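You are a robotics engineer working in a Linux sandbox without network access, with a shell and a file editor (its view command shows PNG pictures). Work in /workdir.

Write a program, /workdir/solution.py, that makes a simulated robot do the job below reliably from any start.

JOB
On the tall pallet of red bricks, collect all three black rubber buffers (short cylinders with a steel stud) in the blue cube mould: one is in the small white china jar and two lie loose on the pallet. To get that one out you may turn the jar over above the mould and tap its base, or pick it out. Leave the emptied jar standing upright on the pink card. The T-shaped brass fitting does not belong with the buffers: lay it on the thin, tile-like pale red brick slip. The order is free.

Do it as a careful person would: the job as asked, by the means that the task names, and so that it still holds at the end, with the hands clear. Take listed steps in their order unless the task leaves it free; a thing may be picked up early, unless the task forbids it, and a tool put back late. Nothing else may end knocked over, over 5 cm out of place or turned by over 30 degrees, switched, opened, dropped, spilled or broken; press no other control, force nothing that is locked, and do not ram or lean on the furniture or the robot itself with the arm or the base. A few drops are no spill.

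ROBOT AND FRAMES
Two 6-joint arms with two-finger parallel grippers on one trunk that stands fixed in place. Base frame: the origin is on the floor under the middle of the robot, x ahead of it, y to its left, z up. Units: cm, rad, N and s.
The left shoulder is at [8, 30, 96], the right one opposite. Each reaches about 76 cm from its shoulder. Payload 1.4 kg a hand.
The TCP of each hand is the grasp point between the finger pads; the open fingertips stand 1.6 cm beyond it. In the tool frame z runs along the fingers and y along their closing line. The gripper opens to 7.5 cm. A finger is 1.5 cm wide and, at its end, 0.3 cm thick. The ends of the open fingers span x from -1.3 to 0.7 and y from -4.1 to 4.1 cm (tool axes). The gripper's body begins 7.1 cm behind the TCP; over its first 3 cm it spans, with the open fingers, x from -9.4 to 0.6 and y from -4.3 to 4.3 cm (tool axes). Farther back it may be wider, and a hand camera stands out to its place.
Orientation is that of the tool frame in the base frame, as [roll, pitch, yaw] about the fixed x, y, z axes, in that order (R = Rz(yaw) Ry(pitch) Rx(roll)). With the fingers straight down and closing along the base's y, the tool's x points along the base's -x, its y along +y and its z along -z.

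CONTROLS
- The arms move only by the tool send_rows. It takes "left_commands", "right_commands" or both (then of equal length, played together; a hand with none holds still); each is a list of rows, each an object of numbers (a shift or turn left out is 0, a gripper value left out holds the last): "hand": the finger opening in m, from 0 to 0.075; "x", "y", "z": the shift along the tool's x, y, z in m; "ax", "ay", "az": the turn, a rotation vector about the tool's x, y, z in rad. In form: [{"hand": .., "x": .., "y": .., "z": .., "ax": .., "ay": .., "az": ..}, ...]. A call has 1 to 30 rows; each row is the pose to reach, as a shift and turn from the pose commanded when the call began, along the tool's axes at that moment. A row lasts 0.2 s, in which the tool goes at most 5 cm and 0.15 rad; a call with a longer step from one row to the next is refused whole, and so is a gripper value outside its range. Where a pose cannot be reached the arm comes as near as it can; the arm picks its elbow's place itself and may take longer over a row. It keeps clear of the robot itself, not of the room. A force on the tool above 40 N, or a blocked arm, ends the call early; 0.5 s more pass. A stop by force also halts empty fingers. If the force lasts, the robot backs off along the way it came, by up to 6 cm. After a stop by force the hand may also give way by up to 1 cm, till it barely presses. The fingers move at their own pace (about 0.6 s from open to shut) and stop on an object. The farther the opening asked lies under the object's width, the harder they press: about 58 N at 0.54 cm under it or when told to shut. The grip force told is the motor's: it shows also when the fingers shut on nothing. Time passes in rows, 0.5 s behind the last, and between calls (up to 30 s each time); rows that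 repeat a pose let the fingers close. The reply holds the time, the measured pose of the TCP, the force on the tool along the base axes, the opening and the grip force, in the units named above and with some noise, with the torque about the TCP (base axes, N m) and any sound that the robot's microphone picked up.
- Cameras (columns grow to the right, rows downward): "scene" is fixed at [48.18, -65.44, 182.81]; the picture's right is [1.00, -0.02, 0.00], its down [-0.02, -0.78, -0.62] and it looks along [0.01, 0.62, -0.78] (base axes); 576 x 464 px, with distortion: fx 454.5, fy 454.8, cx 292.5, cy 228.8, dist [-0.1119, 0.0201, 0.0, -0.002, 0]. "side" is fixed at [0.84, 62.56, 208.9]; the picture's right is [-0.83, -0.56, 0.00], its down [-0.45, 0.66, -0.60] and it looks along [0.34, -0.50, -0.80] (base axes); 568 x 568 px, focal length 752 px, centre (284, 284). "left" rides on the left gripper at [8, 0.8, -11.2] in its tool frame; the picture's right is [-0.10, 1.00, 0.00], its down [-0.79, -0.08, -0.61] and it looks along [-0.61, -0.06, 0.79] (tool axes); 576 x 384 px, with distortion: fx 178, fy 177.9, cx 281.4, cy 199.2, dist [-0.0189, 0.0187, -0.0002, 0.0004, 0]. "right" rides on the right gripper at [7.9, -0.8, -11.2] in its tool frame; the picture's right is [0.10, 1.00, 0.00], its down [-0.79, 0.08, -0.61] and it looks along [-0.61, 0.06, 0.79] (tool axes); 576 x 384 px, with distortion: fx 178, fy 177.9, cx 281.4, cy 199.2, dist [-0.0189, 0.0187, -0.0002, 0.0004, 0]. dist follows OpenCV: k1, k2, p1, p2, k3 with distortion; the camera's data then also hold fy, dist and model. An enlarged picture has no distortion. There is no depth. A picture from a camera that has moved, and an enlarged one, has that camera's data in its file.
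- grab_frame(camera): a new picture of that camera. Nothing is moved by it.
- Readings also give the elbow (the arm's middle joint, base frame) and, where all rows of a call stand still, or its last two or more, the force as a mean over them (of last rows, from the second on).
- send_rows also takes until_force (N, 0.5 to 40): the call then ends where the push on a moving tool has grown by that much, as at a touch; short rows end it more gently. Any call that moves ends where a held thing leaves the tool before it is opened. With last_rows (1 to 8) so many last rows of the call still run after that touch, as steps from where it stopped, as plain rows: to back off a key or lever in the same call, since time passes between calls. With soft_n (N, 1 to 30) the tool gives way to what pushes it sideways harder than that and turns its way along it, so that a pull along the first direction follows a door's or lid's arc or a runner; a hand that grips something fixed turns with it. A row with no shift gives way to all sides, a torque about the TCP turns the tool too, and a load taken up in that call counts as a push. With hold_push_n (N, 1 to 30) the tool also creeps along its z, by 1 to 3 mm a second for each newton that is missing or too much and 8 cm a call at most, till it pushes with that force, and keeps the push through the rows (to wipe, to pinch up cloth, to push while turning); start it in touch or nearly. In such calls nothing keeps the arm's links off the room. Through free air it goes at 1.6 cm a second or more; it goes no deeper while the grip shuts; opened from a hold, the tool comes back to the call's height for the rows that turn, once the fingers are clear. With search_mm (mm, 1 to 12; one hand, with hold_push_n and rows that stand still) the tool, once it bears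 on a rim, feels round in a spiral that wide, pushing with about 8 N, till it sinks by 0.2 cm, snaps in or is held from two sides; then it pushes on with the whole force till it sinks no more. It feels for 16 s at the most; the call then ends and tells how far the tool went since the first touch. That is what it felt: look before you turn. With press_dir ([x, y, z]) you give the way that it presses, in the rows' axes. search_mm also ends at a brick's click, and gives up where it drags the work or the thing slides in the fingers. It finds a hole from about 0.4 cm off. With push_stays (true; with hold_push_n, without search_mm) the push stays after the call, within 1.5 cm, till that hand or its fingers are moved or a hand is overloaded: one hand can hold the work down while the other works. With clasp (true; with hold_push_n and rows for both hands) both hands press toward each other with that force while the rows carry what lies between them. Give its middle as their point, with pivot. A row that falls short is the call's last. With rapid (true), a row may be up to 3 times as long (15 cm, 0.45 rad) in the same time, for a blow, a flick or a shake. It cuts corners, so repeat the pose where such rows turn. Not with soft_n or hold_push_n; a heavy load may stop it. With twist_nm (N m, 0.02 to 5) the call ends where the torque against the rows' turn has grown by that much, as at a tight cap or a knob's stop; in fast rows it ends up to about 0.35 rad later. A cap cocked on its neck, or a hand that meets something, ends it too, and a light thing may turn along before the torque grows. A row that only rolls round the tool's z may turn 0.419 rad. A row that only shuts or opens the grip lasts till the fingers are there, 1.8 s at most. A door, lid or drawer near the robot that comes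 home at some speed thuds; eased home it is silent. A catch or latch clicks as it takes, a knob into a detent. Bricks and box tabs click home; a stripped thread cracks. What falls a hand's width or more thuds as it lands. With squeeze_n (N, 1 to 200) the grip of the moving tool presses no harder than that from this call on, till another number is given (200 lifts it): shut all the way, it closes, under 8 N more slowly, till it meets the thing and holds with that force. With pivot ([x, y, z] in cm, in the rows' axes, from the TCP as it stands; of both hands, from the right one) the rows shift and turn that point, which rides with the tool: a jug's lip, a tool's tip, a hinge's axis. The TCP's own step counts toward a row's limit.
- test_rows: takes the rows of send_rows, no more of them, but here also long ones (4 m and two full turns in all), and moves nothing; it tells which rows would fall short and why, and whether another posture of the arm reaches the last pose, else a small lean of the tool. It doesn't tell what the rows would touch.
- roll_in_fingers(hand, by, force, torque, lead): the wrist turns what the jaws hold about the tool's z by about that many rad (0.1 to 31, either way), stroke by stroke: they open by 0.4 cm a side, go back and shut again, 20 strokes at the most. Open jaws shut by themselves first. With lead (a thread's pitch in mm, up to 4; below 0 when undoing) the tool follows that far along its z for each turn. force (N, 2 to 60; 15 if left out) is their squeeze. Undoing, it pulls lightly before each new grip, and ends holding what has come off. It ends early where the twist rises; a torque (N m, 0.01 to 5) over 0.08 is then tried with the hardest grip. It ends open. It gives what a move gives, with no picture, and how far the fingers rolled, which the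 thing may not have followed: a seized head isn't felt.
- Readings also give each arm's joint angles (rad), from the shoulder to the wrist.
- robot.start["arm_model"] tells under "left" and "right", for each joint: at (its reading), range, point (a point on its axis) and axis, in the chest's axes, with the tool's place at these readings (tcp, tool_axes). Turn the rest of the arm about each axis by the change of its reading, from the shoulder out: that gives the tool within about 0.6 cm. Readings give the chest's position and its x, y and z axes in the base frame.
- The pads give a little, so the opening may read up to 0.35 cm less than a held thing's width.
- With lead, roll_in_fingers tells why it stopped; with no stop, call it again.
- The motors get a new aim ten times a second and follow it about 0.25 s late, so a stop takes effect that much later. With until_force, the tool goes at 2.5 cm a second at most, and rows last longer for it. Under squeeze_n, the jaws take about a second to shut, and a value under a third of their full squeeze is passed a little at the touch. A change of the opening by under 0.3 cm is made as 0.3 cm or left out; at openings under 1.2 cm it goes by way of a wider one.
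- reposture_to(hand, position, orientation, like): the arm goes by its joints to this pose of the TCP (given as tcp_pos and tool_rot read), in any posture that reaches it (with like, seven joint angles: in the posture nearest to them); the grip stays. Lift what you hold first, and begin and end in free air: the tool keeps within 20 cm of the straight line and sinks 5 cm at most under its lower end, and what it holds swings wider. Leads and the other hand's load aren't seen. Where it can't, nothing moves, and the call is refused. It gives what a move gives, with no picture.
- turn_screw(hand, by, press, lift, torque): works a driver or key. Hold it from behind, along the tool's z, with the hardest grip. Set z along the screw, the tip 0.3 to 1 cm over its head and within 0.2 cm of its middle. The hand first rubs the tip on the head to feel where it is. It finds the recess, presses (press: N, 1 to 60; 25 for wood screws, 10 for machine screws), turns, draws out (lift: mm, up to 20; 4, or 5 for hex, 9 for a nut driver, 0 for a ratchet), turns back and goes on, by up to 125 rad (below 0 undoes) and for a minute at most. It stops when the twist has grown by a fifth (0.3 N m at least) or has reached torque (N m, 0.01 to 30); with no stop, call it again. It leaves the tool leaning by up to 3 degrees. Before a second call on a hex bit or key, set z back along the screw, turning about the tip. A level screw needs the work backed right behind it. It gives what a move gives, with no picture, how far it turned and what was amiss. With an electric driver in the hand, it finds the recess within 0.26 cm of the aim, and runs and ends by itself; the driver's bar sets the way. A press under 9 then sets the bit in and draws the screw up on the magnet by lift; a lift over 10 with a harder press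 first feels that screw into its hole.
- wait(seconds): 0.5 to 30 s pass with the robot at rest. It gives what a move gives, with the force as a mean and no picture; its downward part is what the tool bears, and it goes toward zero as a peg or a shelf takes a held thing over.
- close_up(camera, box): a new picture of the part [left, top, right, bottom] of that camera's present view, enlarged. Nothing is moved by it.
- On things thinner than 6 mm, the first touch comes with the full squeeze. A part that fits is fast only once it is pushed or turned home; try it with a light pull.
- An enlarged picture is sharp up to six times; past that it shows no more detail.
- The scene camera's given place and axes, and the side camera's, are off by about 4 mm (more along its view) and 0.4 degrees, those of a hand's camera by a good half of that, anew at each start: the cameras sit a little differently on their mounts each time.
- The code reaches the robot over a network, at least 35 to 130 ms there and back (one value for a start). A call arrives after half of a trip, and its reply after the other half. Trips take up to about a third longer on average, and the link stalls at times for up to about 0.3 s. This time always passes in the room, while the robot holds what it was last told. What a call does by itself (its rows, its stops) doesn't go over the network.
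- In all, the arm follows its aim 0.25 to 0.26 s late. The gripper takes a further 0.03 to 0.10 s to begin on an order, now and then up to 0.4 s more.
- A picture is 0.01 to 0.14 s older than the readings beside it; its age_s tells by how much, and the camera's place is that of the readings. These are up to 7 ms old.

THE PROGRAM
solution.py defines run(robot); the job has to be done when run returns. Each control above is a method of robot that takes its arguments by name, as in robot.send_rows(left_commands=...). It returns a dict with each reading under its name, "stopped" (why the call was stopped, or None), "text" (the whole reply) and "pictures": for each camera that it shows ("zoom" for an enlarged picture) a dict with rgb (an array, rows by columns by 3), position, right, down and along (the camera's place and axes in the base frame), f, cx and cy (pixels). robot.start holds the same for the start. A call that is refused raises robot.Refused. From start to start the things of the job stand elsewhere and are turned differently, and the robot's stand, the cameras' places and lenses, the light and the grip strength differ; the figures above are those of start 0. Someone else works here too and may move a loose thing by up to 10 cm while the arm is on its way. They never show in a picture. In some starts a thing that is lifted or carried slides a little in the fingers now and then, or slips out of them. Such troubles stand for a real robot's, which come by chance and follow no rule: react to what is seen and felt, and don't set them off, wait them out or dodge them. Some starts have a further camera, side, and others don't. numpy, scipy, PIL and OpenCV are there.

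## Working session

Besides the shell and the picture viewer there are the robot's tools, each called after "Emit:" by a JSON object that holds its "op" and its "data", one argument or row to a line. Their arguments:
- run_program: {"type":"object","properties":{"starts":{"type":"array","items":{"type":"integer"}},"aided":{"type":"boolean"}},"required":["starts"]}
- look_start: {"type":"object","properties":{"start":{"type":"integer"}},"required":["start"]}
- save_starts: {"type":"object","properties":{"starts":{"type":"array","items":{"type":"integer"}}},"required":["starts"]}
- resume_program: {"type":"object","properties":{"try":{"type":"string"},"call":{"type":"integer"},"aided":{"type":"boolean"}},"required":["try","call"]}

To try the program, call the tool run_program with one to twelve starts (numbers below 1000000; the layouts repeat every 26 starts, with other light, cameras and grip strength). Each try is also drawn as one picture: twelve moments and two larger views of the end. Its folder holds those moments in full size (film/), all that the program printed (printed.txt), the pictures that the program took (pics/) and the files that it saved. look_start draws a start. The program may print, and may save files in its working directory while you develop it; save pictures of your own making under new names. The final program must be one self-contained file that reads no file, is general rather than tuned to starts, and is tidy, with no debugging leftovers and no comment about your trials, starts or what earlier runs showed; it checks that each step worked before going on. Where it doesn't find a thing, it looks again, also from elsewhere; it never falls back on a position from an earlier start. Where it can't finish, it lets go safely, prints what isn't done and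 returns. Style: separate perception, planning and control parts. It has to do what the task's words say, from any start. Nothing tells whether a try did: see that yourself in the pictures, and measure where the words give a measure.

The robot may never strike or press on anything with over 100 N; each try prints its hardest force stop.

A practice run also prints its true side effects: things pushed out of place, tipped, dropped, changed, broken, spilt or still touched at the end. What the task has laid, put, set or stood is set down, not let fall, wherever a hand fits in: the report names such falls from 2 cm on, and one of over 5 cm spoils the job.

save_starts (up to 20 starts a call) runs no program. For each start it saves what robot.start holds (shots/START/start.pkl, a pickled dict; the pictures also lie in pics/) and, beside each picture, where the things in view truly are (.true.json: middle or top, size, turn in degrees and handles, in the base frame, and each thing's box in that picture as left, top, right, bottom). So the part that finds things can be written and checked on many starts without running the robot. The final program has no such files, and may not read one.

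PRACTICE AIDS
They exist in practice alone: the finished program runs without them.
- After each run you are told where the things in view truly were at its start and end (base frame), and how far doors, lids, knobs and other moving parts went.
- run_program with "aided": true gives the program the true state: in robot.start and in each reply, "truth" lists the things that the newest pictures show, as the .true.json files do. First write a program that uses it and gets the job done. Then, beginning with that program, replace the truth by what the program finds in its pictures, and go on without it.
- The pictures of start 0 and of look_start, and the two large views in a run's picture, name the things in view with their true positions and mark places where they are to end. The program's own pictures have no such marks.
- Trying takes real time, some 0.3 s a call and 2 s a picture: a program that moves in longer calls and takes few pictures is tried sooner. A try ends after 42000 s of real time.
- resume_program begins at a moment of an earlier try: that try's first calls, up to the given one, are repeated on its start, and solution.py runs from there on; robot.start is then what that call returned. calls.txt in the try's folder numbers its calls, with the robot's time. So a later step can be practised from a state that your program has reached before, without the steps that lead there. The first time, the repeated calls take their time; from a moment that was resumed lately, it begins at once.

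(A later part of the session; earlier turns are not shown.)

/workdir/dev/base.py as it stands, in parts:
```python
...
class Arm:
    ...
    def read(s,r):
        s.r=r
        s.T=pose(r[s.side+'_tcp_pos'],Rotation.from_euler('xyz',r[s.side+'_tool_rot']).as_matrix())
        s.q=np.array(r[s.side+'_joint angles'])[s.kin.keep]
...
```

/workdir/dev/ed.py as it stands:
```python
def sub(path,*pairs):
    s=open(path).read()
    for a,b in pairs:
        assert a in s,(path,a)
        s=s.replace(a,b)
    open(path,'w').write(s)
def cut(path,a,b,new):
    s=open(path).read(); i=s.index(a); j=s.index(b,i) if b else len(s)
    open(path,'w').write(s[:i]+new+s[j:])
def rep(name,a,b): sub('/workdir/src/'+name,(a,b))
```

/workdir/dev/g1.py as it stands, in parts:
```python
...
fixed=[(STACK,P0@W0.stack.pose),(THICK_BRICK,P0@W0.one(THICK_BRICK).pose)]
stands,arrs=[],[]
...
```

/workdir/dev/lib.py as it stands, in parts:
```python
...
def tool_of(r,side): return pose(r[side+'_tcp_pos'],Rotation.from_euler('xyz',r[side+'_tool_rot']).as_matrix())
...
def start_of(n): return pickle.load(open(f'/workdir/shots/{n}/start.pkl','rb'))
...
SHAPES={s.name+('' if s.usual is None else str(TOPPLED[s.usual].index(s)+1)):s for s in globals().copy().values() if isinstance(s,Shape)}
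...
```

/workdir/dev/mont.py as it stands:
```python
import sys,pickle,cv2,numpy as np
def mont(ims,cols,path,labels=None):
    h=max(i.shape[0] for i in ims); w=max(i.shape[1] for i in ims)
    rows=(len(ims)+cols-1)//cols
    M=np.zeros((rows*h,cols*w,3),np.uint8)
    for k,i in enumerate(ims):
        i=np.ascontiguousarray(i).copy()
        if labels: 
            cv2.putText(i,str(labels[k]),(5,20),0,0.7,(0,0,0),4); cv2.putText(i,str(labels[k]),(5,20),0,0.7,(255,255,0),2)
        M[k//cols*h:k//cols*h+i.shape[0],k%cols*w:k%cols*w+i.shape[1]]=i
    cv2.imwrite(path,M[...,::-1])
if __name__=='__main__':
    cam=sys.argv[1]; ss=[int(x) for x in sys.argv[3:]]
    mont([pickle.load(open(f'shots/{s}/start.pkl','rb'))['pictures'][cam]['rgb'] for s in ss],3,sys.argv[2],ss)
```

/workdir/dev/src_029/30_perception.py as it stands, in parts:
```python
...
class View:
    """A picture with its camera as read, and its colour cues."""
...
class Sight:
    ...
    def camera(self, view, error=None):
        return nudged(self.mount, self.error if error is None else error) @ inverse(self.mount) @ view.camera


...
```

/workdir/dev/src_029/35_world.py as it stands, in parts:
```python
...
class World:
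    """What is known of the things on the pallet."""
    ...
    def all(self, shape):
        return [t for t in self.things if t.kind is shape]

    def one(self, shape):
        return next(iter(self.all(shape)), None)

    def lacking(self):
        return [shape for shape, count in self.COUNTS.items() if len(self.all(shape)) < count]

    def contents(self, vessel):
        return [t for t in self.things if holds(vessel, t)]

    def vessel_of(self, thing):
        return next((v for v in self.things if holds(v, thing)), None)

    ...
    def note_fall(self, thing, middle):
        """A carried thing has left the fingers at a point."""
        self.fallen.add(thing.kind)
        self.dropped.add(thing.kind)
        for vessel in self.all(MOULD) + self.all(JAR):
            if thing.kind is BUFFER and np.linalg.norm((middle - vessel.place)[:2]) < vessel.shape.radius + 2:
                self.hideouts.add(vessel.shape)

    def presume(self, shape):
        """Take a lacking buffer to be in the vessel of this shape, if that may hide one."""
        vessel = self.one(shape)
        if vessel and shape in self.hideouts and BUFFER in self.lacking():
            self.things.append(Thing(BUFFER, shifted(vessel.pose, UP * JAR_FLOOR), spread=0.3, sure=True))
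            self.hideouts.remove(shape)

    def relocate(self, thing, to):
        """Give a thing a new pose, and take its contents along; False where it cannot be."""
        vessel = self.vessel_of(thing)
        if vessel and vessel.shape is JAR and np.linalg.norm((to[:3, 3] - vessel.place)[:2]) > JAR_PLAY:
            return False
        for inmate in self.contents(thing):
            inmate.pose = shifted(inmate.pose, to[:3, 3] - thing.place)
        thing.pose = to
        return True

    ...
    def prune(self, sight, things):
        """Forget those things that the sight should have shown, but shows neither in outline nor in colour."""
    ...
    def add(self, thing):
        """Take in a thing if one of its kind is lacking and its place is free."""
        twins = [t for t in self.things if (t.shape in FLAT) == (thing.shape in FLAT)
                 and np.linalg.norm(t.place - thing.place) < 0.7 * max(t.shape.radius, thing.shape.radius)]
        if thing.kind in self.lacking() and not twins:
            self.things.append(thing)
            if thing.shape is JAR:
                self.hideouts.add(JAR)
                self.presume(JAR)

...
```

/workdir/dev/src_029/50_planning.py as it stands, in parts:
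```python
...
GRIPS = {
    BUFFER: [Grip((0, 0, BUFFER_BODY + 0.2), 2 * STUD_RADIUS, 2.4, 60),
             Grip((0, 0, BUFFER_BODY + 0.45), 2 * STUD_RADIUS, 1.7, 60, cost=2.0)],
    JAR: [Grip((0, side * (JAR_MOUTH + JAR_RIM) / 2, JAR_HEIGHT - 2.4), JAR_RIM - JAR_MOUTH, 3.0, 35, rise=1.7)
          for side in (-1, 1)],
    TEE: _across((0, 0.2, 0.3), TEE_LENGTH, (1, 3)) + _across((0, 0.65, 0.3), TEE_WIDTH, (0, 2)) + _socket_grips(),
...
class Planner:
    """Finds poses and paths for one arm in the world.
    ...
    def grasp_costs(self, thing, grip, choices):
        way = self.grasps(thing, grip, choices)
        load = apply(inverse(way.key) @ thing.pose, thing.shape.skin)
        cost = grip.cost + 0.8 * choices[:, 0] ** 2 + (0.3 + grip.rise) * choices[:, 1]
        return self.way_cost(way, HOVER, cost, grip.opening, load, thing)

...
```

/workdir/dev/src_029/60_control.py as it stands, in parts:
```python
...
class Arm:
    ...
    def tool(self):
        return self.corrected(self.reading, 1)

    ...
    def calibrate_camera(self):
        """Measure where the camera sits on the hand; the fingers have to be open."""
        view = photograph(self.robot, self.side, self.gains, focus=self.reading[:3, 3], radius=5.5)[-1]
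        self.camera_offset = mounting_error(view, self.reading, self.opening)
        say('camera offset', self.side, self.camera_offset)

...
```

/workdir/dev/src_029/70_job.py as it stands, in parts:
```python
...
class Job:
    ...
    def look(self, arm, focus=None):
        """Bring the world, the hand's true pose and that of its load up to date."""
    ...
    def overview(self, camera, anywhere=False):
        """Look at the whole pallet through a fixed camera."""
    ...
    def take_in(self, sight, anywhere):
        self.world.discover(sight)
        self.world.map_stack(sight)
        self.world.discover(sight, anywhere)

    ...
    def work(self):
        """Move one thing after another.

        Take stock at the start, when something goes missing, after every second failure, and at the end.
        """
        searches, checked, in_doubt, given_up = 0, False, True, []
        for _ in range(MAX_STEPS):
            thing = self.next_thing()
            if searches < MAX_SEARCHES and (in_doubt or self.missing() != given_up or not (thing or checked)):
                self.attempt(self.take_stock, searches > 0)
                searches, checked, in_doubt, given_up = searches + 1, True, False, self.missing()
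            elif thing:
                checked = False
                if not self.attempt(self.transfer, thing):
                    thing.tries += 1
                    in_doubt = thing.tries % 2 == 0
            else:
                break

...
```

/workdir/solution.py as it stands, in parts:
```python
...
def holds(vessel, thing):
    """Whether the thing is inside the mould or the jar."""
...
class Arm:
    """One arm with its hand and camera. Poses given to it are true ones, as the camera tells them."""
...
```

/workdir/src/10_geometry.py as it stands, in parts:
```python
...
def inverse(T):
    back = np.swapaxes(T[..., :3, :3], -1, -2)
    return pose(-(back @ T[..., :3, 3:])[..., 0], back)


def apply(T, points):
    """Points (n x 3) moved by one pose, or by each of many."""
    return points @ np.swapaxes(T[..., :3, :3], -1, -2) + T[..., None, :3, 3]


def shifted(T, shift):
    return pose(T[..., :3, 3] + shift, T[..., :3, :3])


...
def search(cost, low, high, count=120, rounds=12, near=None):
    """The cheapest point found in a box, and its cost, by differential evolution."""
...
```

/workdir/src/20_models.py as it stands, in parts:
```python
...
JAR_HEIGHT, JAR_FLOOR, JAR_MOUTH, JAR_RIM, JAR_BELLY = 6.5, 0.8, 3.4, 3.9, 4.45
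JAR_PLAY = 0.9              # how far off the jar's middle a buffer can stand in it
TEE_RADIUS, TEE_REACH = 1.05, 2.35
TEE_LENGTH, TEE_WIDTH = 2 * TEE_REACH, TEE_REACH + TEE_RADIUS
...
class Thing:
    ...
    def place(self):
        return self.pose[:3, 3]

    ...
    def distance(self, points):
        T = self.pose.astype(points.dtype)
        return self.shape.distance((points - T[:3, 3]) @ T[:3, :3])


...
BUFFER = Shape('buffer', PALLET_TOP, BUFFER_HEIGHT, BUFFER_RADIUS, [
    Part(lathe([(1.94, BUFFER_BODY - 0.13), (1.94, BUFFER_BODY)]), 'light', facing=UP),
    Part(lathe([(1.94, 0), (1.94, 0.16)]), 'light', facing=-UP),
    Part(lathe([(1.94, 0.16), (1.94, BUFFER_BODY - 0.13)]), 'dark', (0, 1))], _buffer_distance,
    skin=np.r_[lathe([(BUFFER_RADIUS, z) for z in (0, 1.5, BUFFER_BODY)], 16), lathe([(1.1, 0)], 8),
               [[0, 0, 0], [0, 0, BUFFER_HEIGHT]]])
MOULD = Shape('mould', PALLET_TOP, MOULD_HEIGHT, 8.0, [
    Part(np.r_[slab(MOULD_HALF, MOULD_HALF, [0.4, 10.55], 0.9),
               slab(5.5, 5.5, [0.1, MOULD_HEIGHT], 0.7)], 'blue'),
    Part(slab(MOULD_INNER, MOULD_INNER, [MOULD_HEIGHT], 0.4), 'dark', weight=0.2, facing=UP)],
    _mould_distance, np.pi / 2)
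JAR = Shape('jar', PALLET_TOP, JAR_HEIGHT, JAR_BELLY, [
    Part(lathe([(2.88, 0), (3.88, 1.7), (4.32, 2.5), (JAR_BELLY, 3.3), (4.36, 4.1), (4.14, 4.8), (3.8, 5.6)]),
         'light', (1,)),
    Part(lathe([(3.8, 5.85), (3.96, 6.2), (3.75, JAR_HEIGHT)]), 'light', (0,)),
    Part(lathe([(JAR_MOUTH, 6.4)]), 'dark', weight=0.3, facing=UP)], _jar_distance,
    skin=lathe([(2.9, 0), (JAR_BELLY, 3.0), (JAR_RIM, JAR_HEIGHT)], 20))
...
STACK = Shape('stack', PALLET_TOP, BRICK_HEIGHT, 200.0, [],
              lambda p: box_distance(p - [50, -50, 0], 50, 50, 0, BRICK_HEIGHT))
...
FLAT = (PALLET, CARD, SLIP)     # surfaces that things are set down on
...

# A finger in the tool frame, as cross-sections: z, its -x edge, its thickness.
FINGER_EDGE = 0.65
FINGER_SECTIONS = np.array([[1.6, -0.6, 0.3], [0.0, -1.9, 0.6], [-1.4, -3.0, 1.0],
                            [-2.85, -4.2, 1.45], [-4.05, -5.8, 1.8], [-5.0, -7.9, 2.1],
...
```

```bash
cd /workdir && cat > dev/r2.py <<'EOF'
exec(open('/workdir/dev/lib.py').read())
say=trace=lambda *a:None
D='/workdir/runs/031_start229/pics/'
def pic(n):
    j=json.load(open(D+n+'.json')); j['rgb']=cv2.imread(D+n+'.png')[...,::-1].copy(); return j
st=start_of(0); MOUNT={s:inverse(tool_of(st,s))@View(st['pictures'][s],1).camera for s in ('left','right')}
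class R:
    start=dict(st,pictures={c:pic('000_'+c) for c in ('left','right','scene','side')}); q=[]
    def grab_frame(s,camera): return {'pictures':{camera:pic(s.q.pop(0))}}
    def close_up(s,camera,box): return {'pictures':{'zoom':pic(s.q.pop(0))}}
r=R(); J=Job(r); W=J.world; A={a.side:a for a in J.arms}
def at(*names,w=7.5):
    r.q[:]=names; side=names[0][4:]
    if side in A: A[side].reading=View(pic(names[0]),1).camera@inverse(MOUNT[side]); A[side].opening=w; return A[side]
def show(tag): print(tag,' | '.join('%s %s %.1f/%.2f%s'%([k for k,v in SHAPES.items() if v is t.shape][0],t.place.round(1),t.seen,t.support,'' if t.sure else '?') for t in W.things if t.kind in (BUFFER,JAR)))
def survey(n,anyw):
    s=J.look(at(n)); W.prune(s,W.things); J.take_in(s,anyw); show(n); return s
at('001_scene'); J.overview('scene')
at('003_left','004_zoom').calibrate_camera(); at('007_right','008_zoom').calibrate_camera()
at('010_scene'); J.overview('scene'); survey('012_left',False); survey('016_right',False)
b=W.contents(W.one(JAR))[0]
for n in (('020_left','021_zoom'),('024_left','025_zoom'),('027_left','028_zoom')): J.look(at(*n,w=1.7),b); show(n[0])
W.things.remove(b); W.note_fall(b,b.middle)
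at('003_left'); at('007_right'); at('036_scene'); J.overview('scene',True); show('036')
survey('039_left',True); survey('043_right',True); W.presume(JAR); show('presumed')
at('003_left'); at('007_right'); at('046_scene'); J.overview('scene',True); show('046')
survey('048_left',True); survey('052_right',True)
b=W.contents(W.one(JAR))[0]
for n in (('134_left','135_zoom'),('137_left','138_zoom'),('144_left','145_zoom')): J.look(at(*n,w=1.7),b); show(n[0])
EOF
python dev/r2.py
```

```text
012_left buffer [50.3 29.7 94.5] 1.0/0.94 | buffer [65.9 30.8 94.5] 1.0/0.93 | jar [47.  -7.7 94.5] 0.9/0.77? | buffer [47.  -7.7 95.3] 0.0/0.00
016_right buffer [50.3 29.7 94.5] 0.0/0.00 | buffer [65.9 30.8 94.5] 0.0/0.00 | jar [47.  -7.4 94.5] 1.0/0.96 | buffer [47.1 -7.4 95.3] 0.3/0.85
020_left buffer [50.3 29.7 94.5] 0.0/0.00 | buffer [65.9 30.8 94.5] 0.0/0.00 | jar [46.9 -7.4 94.5] 1.0/0.97 | buffer [46.9 -7.4 95.3] 0.2/0.76
024_left buffer [50.3 29.7 94.5] 0.0/0.00 | buffer [65.9 30.8 94.5] 0.0/0.00 | jar [47.  -7.5 94.5] 0.8/0.96 | buffer [47.  -7.5 95.3] 0.0/0.00
027_left buffer [50.3 29.7 94.5] 0.0/0.00 | buffer [65.9 30.8 94.5] 0.0/0.00 | jar [47.  -7.5 94.5] 0.7/0.98 | buffer [47.  -7.5 95.3] 0.0/0.00
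036 buffer [50.2 29.6 94.5] 1.0/0.95 | buffer [66.  30.7 94.5] 1.0/0.94 | jar [46.8 -7.4 94.5] 0.8/0.59
039_left buffer [50.3 29.7 94.5] 1.0/0.95 | buffer [66.  30.8 94.5] 1.0/0.92 | jar [46.9 -7.5 94.5] 1.0/0.78
043_right buffer [50.3 29.7 94.5] 0.0/0.00 | buffer [66.  30.8 94.5] 0.0/0.00 | jar [47.  -7.4 94.5] 1.0/0.95
presumed buffer [50.3 29.7 94.5] 0.0/0.00 | buffer [66.  30.8 94.5] 0.0/0.00 | jar [47.  -7.4 94.5] 1.0/0.95 | buffer [47.  -7.4 95.3] 0.0/0.00
046 buffer [50.3 29.6 94.5] 1.0/0.95 | buffer [66.  30.7 94.5] 1.0/0.94 | jar [46.8 -7.4 94.5] 0.7/0.57 | buffer [46.7 -7.  95.3] 0.3/0.91
048_left buffer [50.4 29.7 94.5] 1.0/0.94 | buffer [66.  30.8 94.5] 1.0/0.91 | jar [46.9 -7.5 94.5] 1.0/0.78 | buffer [46.8 -7.1 95.3] 0.0/0.00
052_right buffer [50.4 29.7 94.5] 0.0/0.00 | buffer [66.  30.8 94.5] 0.0/0.00 | jar [47.  -7.4 94.5] 1.0/0.97 | buffer [46.9 -6.8 95.3] 0.3/0.79
134_left buffer [50.4 29.7 94.5] 0.0/0.00 | buffer [66.  30.8 94.5] 0.0/0.00 | jar [46.9 -7.6 94.5] 1.0/0.94 | buffer [46.8 -6.9 95.3] 0.2/0.36
137_left buffer [50.4 29.7 94.5] 0.0/0.00 | buffer [66.  30.8 94.5] 0.0/0.00 | jar [46.9 -7.7 94.5] 0.8/0.89 | buffer [46.8 -7.  95.3] 0.0/0.00
144_left buffer [50.4 29.7 94.5] 0.0/0.00 | buffer [66.  30.8 94.5] 0.0/0.00 | jar [47.1 -7.6 94.5] 1.0/0.93 | buffer [47.  -7.  95.3] 0.1/0.60
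```

```bash
cd /workdir && cat >> dev/r2.py <<'EOF'
for a,z in (('020_left','021_zoom'),('024_left','025_zoom'),('134_left','135_zoom'),('137_left','138_zoom'),('162_left','163_zoom'),('175_left','176_zoom')):
    arm=at(a); v=View(pic(z),1); cam=arm.tool@inverse(arm.reading)@v.camera
    d=cam[:3,:3]@np.r_[(v.size/2-v.centre)/v.focal,1]; half=v.size[0]/2/v.focal[0]
    print(z,'tool',arm.tool[:3,3],'upright ->',cam[:3,3]+d*(1.95+2.5)/half,'lying ->',cam[:3,3]+d*(2.6+2.5)/half, 'px',half*178)
EOF
python dev/r2.py | tail -6; python - <<'EOF'
import cv2,numpy as np
D='runs/031_start229/pics/'
a=cv2.imread(D+'036_scene.png'); b=cv2.imread(D+'039_left.png')[::-1,::-1]; c=cv2.imread(D+'043_right.png')[::-1,::-1]; d=cv2.imread(D+'137_left.png')[::-1,::-1]
cv2.imwrite('v/a.png',np.vstack([np.hstack([cv2.resize(x,(768,512)) for x in r]) for r in ((a,b),(c,d))]))
EOF
```

```text
021_zoom tool [ 45.82  -6.81 108.08] upright -> [ 43.31  -4.67 100.8 ] lying -> [44.47 -5.66 99.62] px 74.73975798221315
025_zoom tool [ 45.95  -7.15 103.65] upright -> [ 43.35  -4.49 100.87] lying -> [44.29 -5.53 99.95] px 73.98470197719729
135_zoom tool [ 44.18  -4.09 108.3 ] upright -> [ 41.64  -1.55 101.75] lying -> [ 42.58  -2.63 100.33] px 69.10757616608251
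138_zoom tool [ 44.43  -4.4  102.64] upright -> [ 41.87  -1.73 100.07] lying -> [42.79 -2.77 99.11] px 73.23428571428572
163_zoom tool [ 45.31  -5.26 107.08] upright -> [ 42.79  -2.45 100.02] lying -> [43.72 -3.56 98.79] px 76.17236255572065
176_zoom tool [ 45.44  -5.38 102.48] upright -> [42.81 -2.67 99.98] lying -> [43.75 -3.68 99.04] px 73.98470197719729
```

View /workdir/v/a.png

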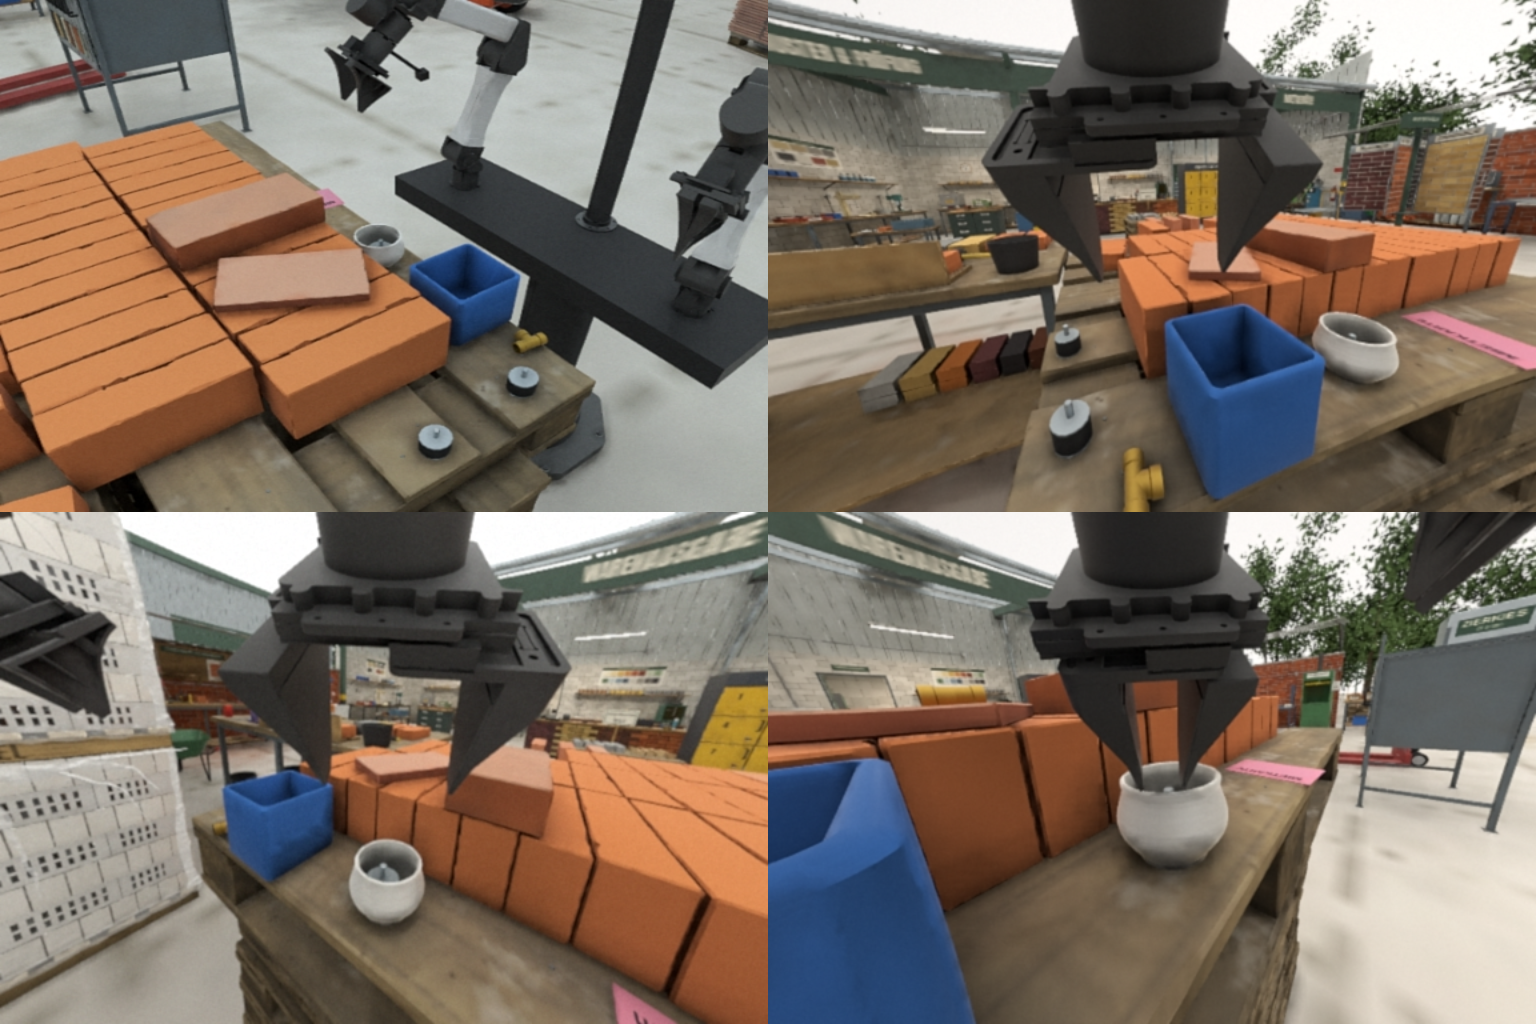

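```bash
cd /workdir && cat > dev/g2.py <<'EOF'
__name__='x'
exec(open('/workdir/dev/g1.py').read())
# jar (with its buffer) shoved to random free places within 10 cm: best grasp-only costs
rng=np.random.default_rng(int(sys.argv[1]))
for k in range(22):
    n=rng.integers(26); P=stands[n]
    W=World(); W.things=[Thing(s,P@T) for s,T in arrs[n]+fixed[1:]]; W.stack=Thing(STACK,P@fixed[0][1]); jar=W.one(JAR); b=W.contents(jar)[0]
    while True:
        d=np.r_[rng.uniform(-10,10,2),0]; pts=apply(shifted(jar.pose,d),JAR.skin); x=apply(inverse(W.stack.pose),(jar.place+d)[None])[0,0]
        if 3<np.linalg.norm(d)<10 and x>-12 and min(W.stack.distance(pts).min(),W.one(MOULD).distance(pts).min())>0.2: break
    W.relocate(jar,shifted(jar.pose,d))
    def best(t): return min(search(lambda c:Planner(K[s],lambda T:T,W).grasp_costs(t,g,c),*Planner.GRASP_BOX.T,count=60,rounds=8)[1] for s in K for g in GRIPS[t.shape])
    print(n,'gap stack %.1f mould %.1f'%(W.stack.distance(pts).min(),W.one(MOULD).distance(pts).min()),'buffer %.0f jar %.0f'%(best(b),best(jar)),flush=True)
EOF
export OMP_NUM_THREADS=1; python dev/g2.py 1 > /tmp/a.txt & python dev/g2.py 2 > /tmp/b.txt; wait; cat /tmp/a.txt /tmp/b.txt | sort -k8 -n | tail -14; for d in runs/02[1-8]*; do grep -h "SETBACK pick" -B12 $d/trace.txt 2>/dev/null | grep "^choose\|SETBACK" | awk -v d=$d '/^choose/{c=$2" "$3" "$4" "$5" "$6} /SETBACK pick/{print d,c,$0}'; done | cut -c1-130
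```

```text
19 gap stack 2.3 mould 9.6 buffer 2 jar 2
20 gap stack 1.1 mould 11.6 buffer 2 jar 2
20 gap stack 1.5 mould 13.9 buffer 2 jar 2
22 gap stack 6.6 mould 2.8 buffer 2 jar 2
3 gap stack 2.0 mould 8.6 buffer 2 jar 2
6 gap stack 2.3 mould 11.7 buffer 2 jar 2
6 gap stack 4.8 mould 7.3 buffer 2 jar 2
8 gap stack 0.2 mould 2.1 buffer 2 jar 5
9 gap stack 1.9 mould 9.3 buffer 2 jar 2
25 gap stack 5.3 mould 0.3 buffer 3 jar 4
6 gap stack 2.3 mould 0.9 buffer 3 jar 2
8 gap stack 0.9 mould 16.6 buffer 3 jar 2
13 gap stack 0.3 mould 9.0 buffer 4 jar 4
24 gap stack 3.5 mould 9.5 buffer 10 jar 2
runs/021_start135 buffer [45.23 25.99 94.5 ] SETBACK pick it has been moved
runs/021_start143  SETBACK pick it slipped out of the fingers
runs/023_start135 tee [ 66.69 8.08 107.5 SETBACK pick it has been moved
runs/023_start136 tee [ 69.96 2.52 107.5 SETBACK pick it has been moved
runs/023_start146 tee [54.03 -0.21 94.5 ] SETBACK pick it is not where it was
runs/023_start146 tee [53.86 -0.12 94.5 ] SETBACK pick it is not where it was
runs/023_start146 tee [53.88 -0.1 94.5 ] SETBACK pick it is not where it was
runs/023_start146 tee [53.9 -0.13 94.5 ] SETBACK pick it is not where it was
runs/023_start146 tee [53.96 -0.08 94.5 ] SETBACK pick it is not where it was
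runs/023_start146 tee [53.96 -0.09 94.5 ] SETBACK pick it is not where it was
runs/023_start146 tee [54.02 -0.12 94.5 ] SETBACK pick it is not where it was
runs/023_start146 tee [53.95 -0.03 94.5 ] SETBACK pick it is not where it was
runs/023_start146 tee [53.98 -0.03 94.5 ] SETBACK pick it is not where it was
runs/023_start146 tee [53.96 -0.01 94.5 ] SETBACK pick it is not where it was
runs/023_start146 tee [54.01 -0.03 94.5 ] SETBACK pick it is not where it was
runs/023_start146 tee [54.02 0. 94.5 ] SETBACK pick it is not where it was
runs/024_start146  SETBACK pick it slipped out of the fingers
runs/024_start146  SETBACK pick it slipped out of the fingers
runs/024_start146 tee [ 62.16 -24.43 107.5 SETBACK pick it has been moved
runs/025_start147  SETBACK pick it slipped out of the fingers
runs/025_start8  SETBACK pick it slipped out of the fingers
runs/026_start150 buffer [47.04 23.16 94.5 ] SETBACK pick the arm did not get there
runs/026_start151 tee [43.87 24.89 94.5 ] SETBACK pick it has been moved
runs/026_start155 buffer [54.11 38.53 94.5 ] SETBACK pick it has been moved
```

```bash
cd /workdir && cat > /tmp/e.py <<'EOF'
exec(open('/workdir/dev/ed.py').read())
rep('20_models.py','''JAR_PLAY = 0.9              # how far off the jar's middle a buffer can stand in it
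''','''JAR_PLAY, JAR_BERTH = 0.9, 5.5      # off the jar's middle: the most for a buffer in it, the least for one outside
''')
rep('20_models.py','''

# A finger in the tool frame, as cross-sections''','''

def overlap(one, other):
    """Whether two things are too near each other to stand side by side."""
    least = JAR_BERTH if {one.kind, other.kind} == {JAR, BUFFER} else 0.7 * max(one.shape.radius, other.shape.radius)
    return (one.shape in FLAT) == (other.shape in FLAT) and np.linalg.norm(one.place - other.place) < least


# A finger in the tool frame, as cross-sections''')
rep('35_world.py','''        vessel = self.vessel_of(thing)
        if vessel and vessel.shape is JAR and np.linalg.norm((to[:3, 3] - vessel.place)[:2]) > JAR_PLAY:
            return False
''','''        if thing.kind is BUFFER and any(JAR_PLAY < np.linalg.norm((to[:3, 3] - jar.place)[:2]) < JAR_BERTH
                                        for jar in self.all(JAR)):
            return False
''')
rep('35_world.py','''        twins = [t for t in self.things if (t.shape in FLAT) == (thing.shape in FLAT)
                 and np.linalg.norm(t.place - thing.place) < 0.7 * max(t.shape.radius, thing.shape.radius)]
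        if thing.kind in self.lacking() and not twins:
''','''        if thing.kind in self.lacking() and not any(overlap(thing, other) for other in self.things):
''')
rep('70_job.py','''                    thing.tries += 1
''','''                    thing.tries += 1
                    thing.sure = self.world.vessel_of(thing) is not None
''')
EOF
python /tmp/e.py; cat dev/sab.py; cat dev/sab2.py
```

```text
# ---- development only: let things fall on purpose ----
_SAB = ['buffer']
_undone = Job.undone
Job.undone = lambda self: [t for t in _undone(self) if t.kind is BUFFER and not self.world.vessel_of(t)]
MAX_STEPS = 12
_pick = Job.pick
def pick(self, arm, thing, grip, choice):
    loose = self.world.vessel_of(thing) is None
    _pick(self, arm, thing, grip, choice)
    name = thing.shape.name
    if arm.load and loose and name in _SAB:
        _SAB.remove(name)
        T = arm.tool; mid = (T @ arm.load.held)[:3, 3] + UP * thing.shape.height / 2
        if name == 'jar':
            arm.follow([shifted(T, -UP * 1.5)])
        else:
            axis = about(2, heading_of(T))[:, 0]
            def rolled(a): return pose(mid) @ pose([0, 0, 0], turn(axis * a)) @ pose(-mid) @ T
            arm.follow([rolled(-a * DEG) for a in (20, 40, 62)], BRISK)
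            if name == 'buffer': arm.follow([shifted(arm.tool, -UP * 3.5)])
        arm.set_fingers(grip.opening); arm.follow([shifted(arm.tool, UP * 4)]); arm.follow([shifted(T, UP * 2)], BRISK); arm.set_fingers(0.0)
        self.follow(arm, [arm.tool])
Job.pick = pick

# ---- development only: only the tee, and let it fall on the slip once ----
_SAB = [1]
_undone = Job.undone
Job.undone = lambda self: [t for t in _undone(self) if t.kind is TEE]
_descend = Job.descend
def descend(self, arm, way, start, end):
    if arm.load and _SAB:
        _SAB.pop(); arm.set_fingers(arm.load.grip.opening); arm.set_fingers(0.0)
        self.follow(arm, [arm.tool])
    _descend(self, arm, way, start, end)
Job.descend = descend
```

```bash
cd /workdir && cat > /tmp/e.py <<'EOF'
exec(open('/workdir/dev/ed.py').read())
rep('35_world.py','''        if thing.kind is BUFFER and any(JAR_PLAY < np.linalg.norm((to[:3, 3] - jar.place)[:2]) < JAR_BERTH
                                        for jar in self.all(JAR)):
            return False
''','''        jar = self.one(JAR)
        if jar and thing.kind is BUFFER:
            off = np.linalg.norm((to[:3, 3] - jar.place)[:2])
            if (off > JAR_PLAY) if holds(jar, thing) else (off < JAR_BERTH):
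                return False
''')
EOF
python /tmp/e.py; cat > dev/sab3.py <<'EOF'

# ---- development only: let go of the load at random rows of a carry ----
_DROPS = {}; _CARRY = [None, 0, 0]
_send3 = Arm.send
def _send_dropping(self, aims, opening=None, **o):
    if not _DROPS:
        rng = np.random.default_rng(int(self.robot.start['pictures']['scene']['rgb'].sum()))
        _DROPS[1] = int(rng.integers(3, 16))
        _DROPS[int(rng.integers(3, 7))] = int(rng.integers(3, 30))
        say('DROPS', _DROPS)
    if self.load and opening is None:
        if self.load is not _CARRY[0]: _CARRY[:] = self.load, _CARRY[1] + 1, 0
        k = _DROPS.get(_CARRY[1], 1e9) - _CARRY[2]
        _CARRY[2] += len(aims)
        if 0 < k <= len(aims):
            _send3(self, aims[:k]); _send3(self, [self.aim], self.load.grip.opening); _send3(self, [self.aim] * 2, 0.0)
            print('sabotage: dropped', self.load.thing.shape.name, 'at', (self.tool @ self.load.held)[:3, 3].round(1))
            return False
    return _send3(self, aims, opening, **o)
Arm.send = _send_dropping
EOF
./mk.sh; cat dev/sab3.py >> solution.py
```

```text
(no output)
```

Emit:
{"op": "run_program", "data": {
  "starts": [229,160,161,162,163,164,165,166],
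  "aided": true
}}

```text
start 229: the program ran to its end; ended at 569 s after 200 calls; force stops 0; side effects: none; picture: runs/033_start229/film.png
truly, at the start (base frame, cm): rubber buffer middle [47.3, -6.9, 97.7], turned 90.0 degrees; empty cube mould middle [46.3, 12.9, 99.9], turned -1.0 degrees; rubber buffer middle [50.5, 29.8, 96.9], turned 24.0 degrees; rubber buffer middle [66.2, 31.0, 96.9], turned -170.0 degrees; sugar bowl middle [47.3, -6.9, 97.7], turned 90.0 degrees; index card middle [46.3, -31.8, 94.6], turned -7.0 degrees; brass tee middle [43.3, 23.8, 95.5], turned 172.0 degrees; brick slip middle [67.3, 1.5, 106.6], turned 151.0 degrees; facing brick middle [66.4, -22.6, 100.0], turned 179.0 degrees; facing brick middle [66.7, -29.2, 100.1], turned 179.0 degrees; facing brick middle [66.4, -16.0, 100.1], turned 179.0 degrees; facing brick middle [66.3, -35.8, 100.1], turned 179.0 degrees; facing brick middle [67.0, 17.0, 100.0], turned 180.0 degrees; facing brick middle [66.7, -9.4, 100.1], turned 180.0 degrees; facing brick middle [66.5, -42.4, 100.1], turned 179.0 degrees; facing brick middle [66.6, 10.4, 100.0], turned 180.0 degrees
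truly, at the end (base frame, cm): rubber buffer middle [49.0, 10.6, 97.7], turned 117.0 degrees; empty cube mould middle [46.3, 12.9, 99.9], turned -1.0 degrees; rubber buffer middle [48.6, 15.6, 97.7], turned 94.0 degrees; rubber buffer middle [44.2, 12.5, 97.7], turned -172.0 degrees; sugar bowl middle [46.3, -31.9, 98.0], turned 51.0 degrees; index card middle [46.3, -31.8, 94.6], turned -7.0 degrees; brass tee middle [66.1, 1.9, 108.5], turned -93.0 degrees; brick slip middle [67.3, 1.5, 106.6], turned 151.0 degrees; facing brick middle [66.3, -35.8, 100.1], turned 179.0 degrees; facing brick middle [66.7, -29.2, 100.1], turned 179.0 degrees; facing brick middle [66.5, -42.4, 100.1], turned 179.0 degrees; facing brick middle [66.4, -22.6, 100.0], turned 179.0 degrees; facing brick middle [66.7, -15.5, 108.5], turned -179.0 degrees; facing brick middle [66.3, -49.0, 100.1], turned 179.0 degrees; facing brick middle [66.4, -16.0, 100.1], turned 179.0 degrees; facing brick middle [67.0, 17.0, 100.0], turned 180.0 degrees
sabotage: dropped buffer at [47.  -7.5 97.4]
pick: it slipped out of the fingers
transfer: the buffer is not in its place
pick: it has been moved
transfer: the buffer is not in its place
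sabotage: dropped tee at [ 57.1  16.7 112. ]
place: it slipped out of the fingers
transfer: the tee is not in its place
transfer: no hand gets at the tee
Done.

start 160: the program ran to its end; ended at 480 s after 172 calls; force stops 0; side effects: none; picture: runs/033_start160/film.png
truly, at the start (base frame, cm): rubber buffer middle [52.0, -6.8, 97.7], turned 84.0 degrees; empty cube mould middle [51.1, 5.3, 99.9], turned -99.0 degrees; rubber buffer middle [54.2, 32.7, 96.9], turned -156.0 degrees; rubber buffer middle [62.2, 32.6, 96.9], turned 162.0 degrees; sugar bowl middle [52.0, -6.8, 97.7], turned 84.0 degrees; index card middle [49.4, -23.7, 94.6], turned -101.0 degrees; brass tee middle [50.9, 18.9, 95.5], turned 99.0 degrees; brick slip middle [72.8, -0.5, 106.6], turned 146.0 degrees; facing brick middle [68.1, -37.4, 100.1], turned 174.0 degrees; facing brick middle [69.1, -30.9, 100.1], turned 174.0 degrees; facing brick middle [69.5, -24.3, 100.0], turned 174.0 degrees; facing brick middle [67.6, -44.1, 100.1], turned 174.0 degrees; facing brick middle [70.1, -17.8, 100.1], turned 174.0 degrees; facing brick middle [66.8, -50.6, 100.1], turned 174.0 degrees
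truly, at the end (base frame, cm): rubber buffer middle [54.0, 7.3, 97.7], turned 86.0 degrees; empty cube mould middle [51.0, 5.1, 99.9], turned -99.0 degrees; rubber buffer middle [47.8, 3.9, 97.3], turned 143.0 degrees; rubber buffer middle [53.2, 2.5, 97.7], turned 121.0 degrees; sugar bowl middle [49.3, -23.7, 98.0], turned 94.0 degrees; index card middle [49.4, -23.7, 94.6], turned -101.0 degrees; brass tee middle [67.8, 1.3, 108.5], turned 173.0 degrees; brick slip middle [72.8, -0.5, 106.6], turned 146.0 degrees; facing brick middle [68.1, -37.4, 100.1], turned 174.0 degrees; facing brick middle [67.6, -44.1, 100.1], turned 174.0 degrees; facing brick middle [69.1, -30.9, 100.1], turned 174.0 degrees; facing brick middle [66.8, -50.6, 100.1], turned 174.0 degrees; facing brick middle [69.5, -24.3, 100.0], turned 174.0 degrees; facing brick middle [70.5, -17.3, 108.5], turned 176.0 degrees; facing brick middle [66.3, -57.2, 100.1], turned 174.0 degrees; facing brick middle [70.1, -17.8, 100.1], turned 174.0 degrees
sabotage: dropped buffer at [51.5 -6.9 97.5]
pick: it slipped out of the fingers
transfer: the buffer is not in its place
sabotage: dropped buffer at [ 52.2   4.7 108.3]
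place: it slipped out of the fingers
transfer: the buffer is not in its place
Done.

start 161: the program ran to its end; ended at 515 s after 194 calls; force stops 0; side effects: none; picture: runs/033_start161/film.png
truly, at the start (base frame, cm): rubber buffer middle [51.5, -5.4, 97.7], turned 94.0 degrees; empty cube mould middle [50.1, 9.6, 99.9], turned 94.0 degrees; rubber buffer middle [44.8, 26.2, 96.9], turned 179.0 degrees; rubber buffer middle [53.8, 26.7, 96.9], turned 177.0 degrees; sugar bowl middle [51.5, -5.4, 97.7], turned 94.0 degrees; index card middle [51.3, -23.2, 94.6], turned -37.0 degrees; brass tee middle [49.9, 20.1, 95.5], turned -113.0 degrees; brick slip middle [70.9, 4.4, 106.6], turned 155.0 degrees; facing brick middle [69.5, 19.9, 100.0], turned -176.0 degrees; facing brick middle [72.4, -26.3, 100.1], turned -177.0 degrees; facing brick middle [72.5, -32.8, 100.1], turned -177.0 degrees; facing brick middle [71.7, -19.7, 100.0], turned -176.0 degrees; facing brick middle [69.6, 13.2, 100.0], turned -176.0 degrees
truly, at the end (base frame, cm): rubber buffer middle [52.9, 6.9, 97.7], turned 123.0 degrees; empty cube mould middle [50.2, 9.3, 99.9], turned 92.0 degrees; rubber buffer middle [52.8, 11.8, 97.7], turned 51.0 degrees; rubber buffer middle [48.6, 9.0, 97.7], turned -169.0 degrees; sugar bowl middle [51.2, -23.3, 98.0], turned 64.0 degrees; index card middle [51.3, -23.2, 94.6], turned -37.0 degrees; brass tee middle [68.2, 5.5, 108.5], turned -99.0 degrees; brick slip middle [70.9, 4.4, 106.6], turned 155.0 degrees; facing brick middle [69.5, 19.9, 100.0], turned -176.0 degrees
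sabotage: dropped buffer at [ 52.5  -5.3 100.2]
pick: it slipped out of the fingers
transfer: the buffer is not in its place
sabotage: dropped buffer at [ 53.7  19.  110.9]
place: it slipped out of the fingers
transfer: the buffer is not in its place
Done.

start 162: the program ran to its end; ended at 691 s after 234 calls; force stops 0; side effects: none; picture: runs/033_start162/film.png
truly, at the start (base frame, cm): rubber buffer middle [54.2, -9.6, 97.7], turned 93.0 degrees; empty cube mould middle [52.8, 5.3, 99.9], turned 93.0 degrees; rubber buffer middle [50.0, 25.8, 96.9], turned -66.0 degrees; rubber buffer middle [58.6, 31.1, 96.9], turned 104.0 degrees; sugar bowl middle [54.2, -9.6, 97.7], turned 93.0 degrees; index card middle [54.4, -28.2, 94.6], turned 61.0 degrees; brass tee middle [54.9, 18.2, 95.5], turned -124.0 degrees; brick slip middle [73.7, 0.1, 106.6], turned 155.0 degrees
truly, at the end (base frame, cm): rubber buffer middle [52.0, 8.0, 97.7], turned 83.0 degrees; empty cube mould middle [52.9, 5.1, 99.9], turned 93.0 degrees; rubber buffer middle [55.3, 5.2, 97.7], turned -60.0 degrees; rubber buffer middle [50.1, 3.3, 97.3], turned 134.0 degrees; sugar bowl middle [54.3, -28.3, 98.0], turned 67.0 degrees; index card middle [54.4, -28.2, 94.6], turned 61.0 degrees; brass tee middle [71.4, 0.8, 108.5], turned -78.0 degrees; brick slip middle [73.7, 0.1, 106.6], turned 155.0 degrees
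sabotage: dropped buffer at [ 55.6  -7.9 105.1]
place: it slipped out of the fingers
transfer: the buffer is not in its place
pick: the fingers missed it
transfer: the buffer is not in its place
pick: the fingers missed it
transfer: the buffer is not in its place
sabotage: dropped tee at [ 57.2  17.6 109.7]
place: it slipped out of the fingers
transfer: the tee is not in its place
pick: it is not where it was
transfer: the buffer is not in its place
Done.

start 163: the program ran to its end; ended at 616 s after 211 calls; force stops 0; side effects: rubber buffer on the floor; picture: runs/033_start163/film.png
truly, at the start (base frame, cm): rubber buffer middle [52.8, -9.5, 97.7], turned 90.0 degrees; empty cube mould middle [52.4, 5.5, 99.9], turned 90.0 degrees; rubber buffer middle [52.0, 27.5, 96.9], turned 90.0 degrees; rubber buffer middle [60.1, 25.0, 96.9], turned 90.0 degrees; sugar bowl middle [52.8, -9.5, 97.7], turned 90.0 degrees; index card middle [52.7, -22.5, 94.6], turned 90.0 degrees; brass tee middle [52.3, 18.5, 95.5], turned 90.0 degrees; brick slip middle [72.8, -1.1, 106.6], turned 151.0 degrees; facing brick middle [71.9, -25.2, 100.0], turned 180.0 degrees; facing brick middle [72.2, -31.8, 100.1], turned 179.0 degrees; facing brick middle [71.8, -38.4, 100.1], turned 180.0 degrees; facing brick middle [71.9, -18.6, 100.1], turned 179.0 degrees
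truly, at the end (base frame, cm): rubber buffer middle [-30.7, -286.9, 2.0], turned -101.0 degrees; empty cube mould middle [52.4, 6.4, 99.9], turned 93.0 degrees; rubber buffer middle [54.9, 4.0, 97.7], turned 19.0 degrees; rubber buffer middle [55.2, 9.1, 97.8], turned 84.0 degrees; sugar bowl middle [52.6, -22.5, 98.0], turned 54.0 degrees; index card middle [52.7, -22.5, 94.6], turned 90.0 degrees; brass tee middle [67.9, 2.6, 108.5], turned 159.0 degrees; brick slip middle [72.8, -1.1, 106.6], turned 151.0 degrees; facing brick middle [71.8, -38.4, 100.1], turned 180.0 degrees; facing brick middle [72.2, -31.8, 100.1], turned 179.0 degrees; facing brick middle [71.9, -25.2, 100.0], turned 180.0 degrees; facing brick middle [72.2, -18.1, 108.5], turned -179.0 degrees; facing brick middle [72.1, -45.0, 100.1], turned 179.0 degrees; facing brick middle [71.9, -18.6, 100.1], turned 179.0 degrees; facing brick middle [71.9, -51.6, 100.1], turned 180.0 degrees
sabotage: dropped buffer at [ 52.4  -2.9 108.4]
place: it slipped out of the fingers
transfer: the buffer is not in its place
transfer: no hand gets at the buffer
transfer: no hand gets at the buffer
place: its site does not show
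place: its site does not show
sabotage: dropped buffer at [ 56.9  -7.5 103.6]
pick: it slipped out of the fingers
transfer: the buffer is not in its place
transfer: no hand gets at the buffer
transfer: no hand gets at the buffer
Done.

start 164: the program ran to its end; ended at 716 s after 241 calls; force stops 0; side effects: rubber buffer on the floor; picture: runs/033_start164/film.png
truly, at the start (base frame, cm): rubber buffer middle [49.3, -11.4, 97.7], turned 94.0 degrees; empty cube mould middle [46.9, 5.7, 99.9], turned 9.0 degrees; rubber buffer middle [44.7, 26.7, 96.9], turned 91.0 degrees; rubber buffer middle [52.2, 25.9, 96.9], turned -72.0 degrees; sugar bowl middle [49.3, -11.4, 97.7], turned 94.0 degrees; index card middle [48.7, -25.0, 94.6], turned -66.0 degrees; brass tee middle [45.5, 17.7, 95.5], turned 101.0 degrees; brick slip middle [68.6, -1.5, 106.6], turned 156.0 degrees; facing brick middle [67.1, 14.0, 100.0], turned -176.0 degrees; facing brick middle [69.6, -25.5, 100.0], turned -176.0 degrees; facing brick middle [70.5, -32.1, 100.1], turned -176.0 degrees; facing brick middle [69.1, -19.0, 100.1], turned -176.0 degrees; facing brick middle [67.2, 7.3, 100.0], turned -176.0 degrees; facing brick middle [70.6, -38.7, 100.1], turned -176.0 degrees; facing brick middle [68.9, -12.4, 100.1], turned -176.0 degrees
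truly, at the end (base frame, cm): rubber buffer middle [48.9, 8.2, 97.7], turned 105.0 degrees; empty cube mould middle [46.9, 5.6, 99.9], turned 9.0 degrees; rubber buffer middle [50.0, 3.2, 97.7], turned -139.0 degrees; sugar bowl middle [48.7, -25.1, 98.0], turned 59.0 degrees; index card middle [48.7, -25.0, 94.6], turned -66.0 degrees; brass tee middle [67.2, -2.1, 108.5], turned -169.0 degrees; brick slip middle [68.6, -1.5, 106.6], turned 156.0 degrees; facing brick middle [70.5, -32.1, 100.1], turned -176.0 degrees; facing brick middle [69.4, -18.5, 108.5], turned -174.0 degrees; facing brick middle [70.6, -38.7, 100.1], turned -176.0 degrees; facing brick middle [69.6, -25.5, 100.0], turned -176.0 degrees; facing brick middle [67.1, 14.0, 100.0], turned -176.0 degrees; facing brick middle [71.3, -45.3, 100.1], turned -176.0 degrees; facing brick middle [69.1, -19.0, 100.1], turned -176.0 degrees
sabotage: dropped buffer at [ 49.4 -11.5 102.3]
pick: it slipped out of the fingers
transfer: the buffer is not in its place
pick: it slipped out of the fingers
transfer: the jar is not in its place
sabotage: dropped buffer at [ 44.8  26.8 103.5]
pick: it slipped out of the fingers
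transfer: the buffer is not in its place
pick: the fingers missed it
transfer: the buffer is not in its place
pick: the fingers missed it
transfer: the buffer is not in its place
pick: the fingers missed it
transfer: the buffer is not in its place
Not done: buffer not found

start 165: the program ran to its end; ended at 425 s after 162 calls; force stops 0; side effects: none; picture: runs/033_start165/film.png
truly, at the start (base frame, cm): rubber buffer middle [52.2, -13.7, 97.7], turned 93.0 degrees; empty cube mould middle [50.9, 1.3, 99.9], turned 93.0 degrees; rubber buffer middle [50.3, 25.4, 96.9], turned 5.0 degrees; rubber buffer middle [68.3, 19.1, 96.9], turned 29.0 degrees; sugar bowl middle [52.2, -13.7, 97.7], turned 93.0 degrees; index card middle [50.4, -31.0, 94.6], turned 88.0 degrees; brass tee middle [53.4, 13.2, 95.5], turned -147.0 degrees; brick slip middle [71.7, -4.2, 106.6], turned 155.0 degrees; facing brick middle [72.2, -28.3, 100.0], turned -177.0 degrees; facing brick middle [71.8, -21.8, 100.1], turned -177.0 degrees; facing brick middle [72.8, -34.9, 100.1], turned -177.0 degrees
truly, at the end (base frame, cm): rubber buffer middle [53.6, 4.0, 97.7], turned 85.0 degrees; empty cube mould middle [50.9, 1.3, 99.9], turned 93.0 degrees; rubber buffer middle [53.4, -0.7, 97.7], turned -17.0 degrees; rubber buffer middle [48.6, 1.4, 97.3], turned 76.0 degrees; sugar bowl middle [50.3, -30.9, 98.0], turned 61.0 degrees; index card middle [50.4, -31.0, 94.6], turned 88.0 degrees; brass tee middle [67.6, -2.3, 108.5], turned -99.0 degrees; brick slip middle [71.7, -4.2, 106.6], turned 155.0 degrees; facing brick middle [72.1, -21.2, 108.5], turned -175.0 degrees; facing brick middle [72.2, -28.3, 100.0], turned -177.0 degrees; facing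 brick middle [72.8, -34.9, 100.1], turned -177.0 degrees
sabotage: dropped buffer at [ 52.3 -13.9 100.6]
pick: it slipped out of the fingers
transfer: the buffer is not in its place
Done.

start 166: the program ran to its end; ended at 512 s after 187 calls; force stops 0; side effects: none; picture: runs/033_start166/film.png
truly, at the start (base frame, cm): rubber buffer middle [50.9, -6.9, 97.7], turned 89.0 degrees; empty cube mould middle [49.7, 10.1, 99.9], turned -106.0 degrees; rubber buffer middle [50.9, 29.2, 96.9], turned -25.0 degrees; rubber buffer middle [57.6, 30.5, 96.9], turned 153.0 degrees; sugar bowl middle [50.9, -6.9, 97.7], turned 89.0 degrees; index card middle [49.9, -26.0, 94.6], turned 127.0 degrees; brass tee middle [50.1, 21.9, 95.5], turned -124.0 degrees; brick slip middle [71.1, 1.3, 106.6], turned 151.0 degrees; facing brick middle [70.2, -29.4, 100.1], turned 179.0 degrees; facing brick middle [69.8, -35.9, 100.1], turned 179.0 degrees; facing brick middle [69.9, -42.6, 100.1], turned 179.0 degrees; facing brick middle [70.0, -16.2, 100.1], turned 179.0 degrees; facing brick middle [70.9, 16.9, 100.0], turned 179.0 degrees
truly, at the end (base frame, cm): rubber buffer middle [51.6, 7.0, 97.7], turned 115.0 degrees; empty cube mould middle [49.7, 10.1, 99.9], turned -106.0 degrees; rubber buffer middle [52.9, 11.7, 97.7], turned -46.0 degrees; rubber buffer middle [48.6, 10.7, 97.7], turned 143.0 degrees; sugar bowl middle [49.6, -26.1, 98.0], turned 55.0 degrees; index card middle [49.9, -26.0, 94.6], turned 127.0 degrees; brass tee middle [70.2, 1.8, 108.5], turned -77.0 degrees; brick slip middle [71.1, 1.3, 106.6], turned 151.0 degrees; facing brick middle [69.8, -35.9, 100.1], turned 179.0 degrees; facing brick middle [70.2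, -29.4, 100.1], turned 179.0 degrees; facing brick middle [69.9, -42.6, 100.1], turned 179.0 degrees; facing brick middle [70.0, -22.7, 100.0], turned 179.0 degrees; facing brick middle [70.3, -15.7, 108.5], turned -179.0 degrees; facing brick middle [69.7, -49.2, 100.1], turned 179.0 degrees
sabotage: dropped buffer at [51.7 -8.3 99.7]
pick: it slipped out of the fingers
transfer: the buffer is not in its place
pick: it is not where it was
transfer: the buffer is not in its place
sabotage: dropped tee at [50.2 21.3 95.9]
pick: the arm was stopped on its way
Done.
```

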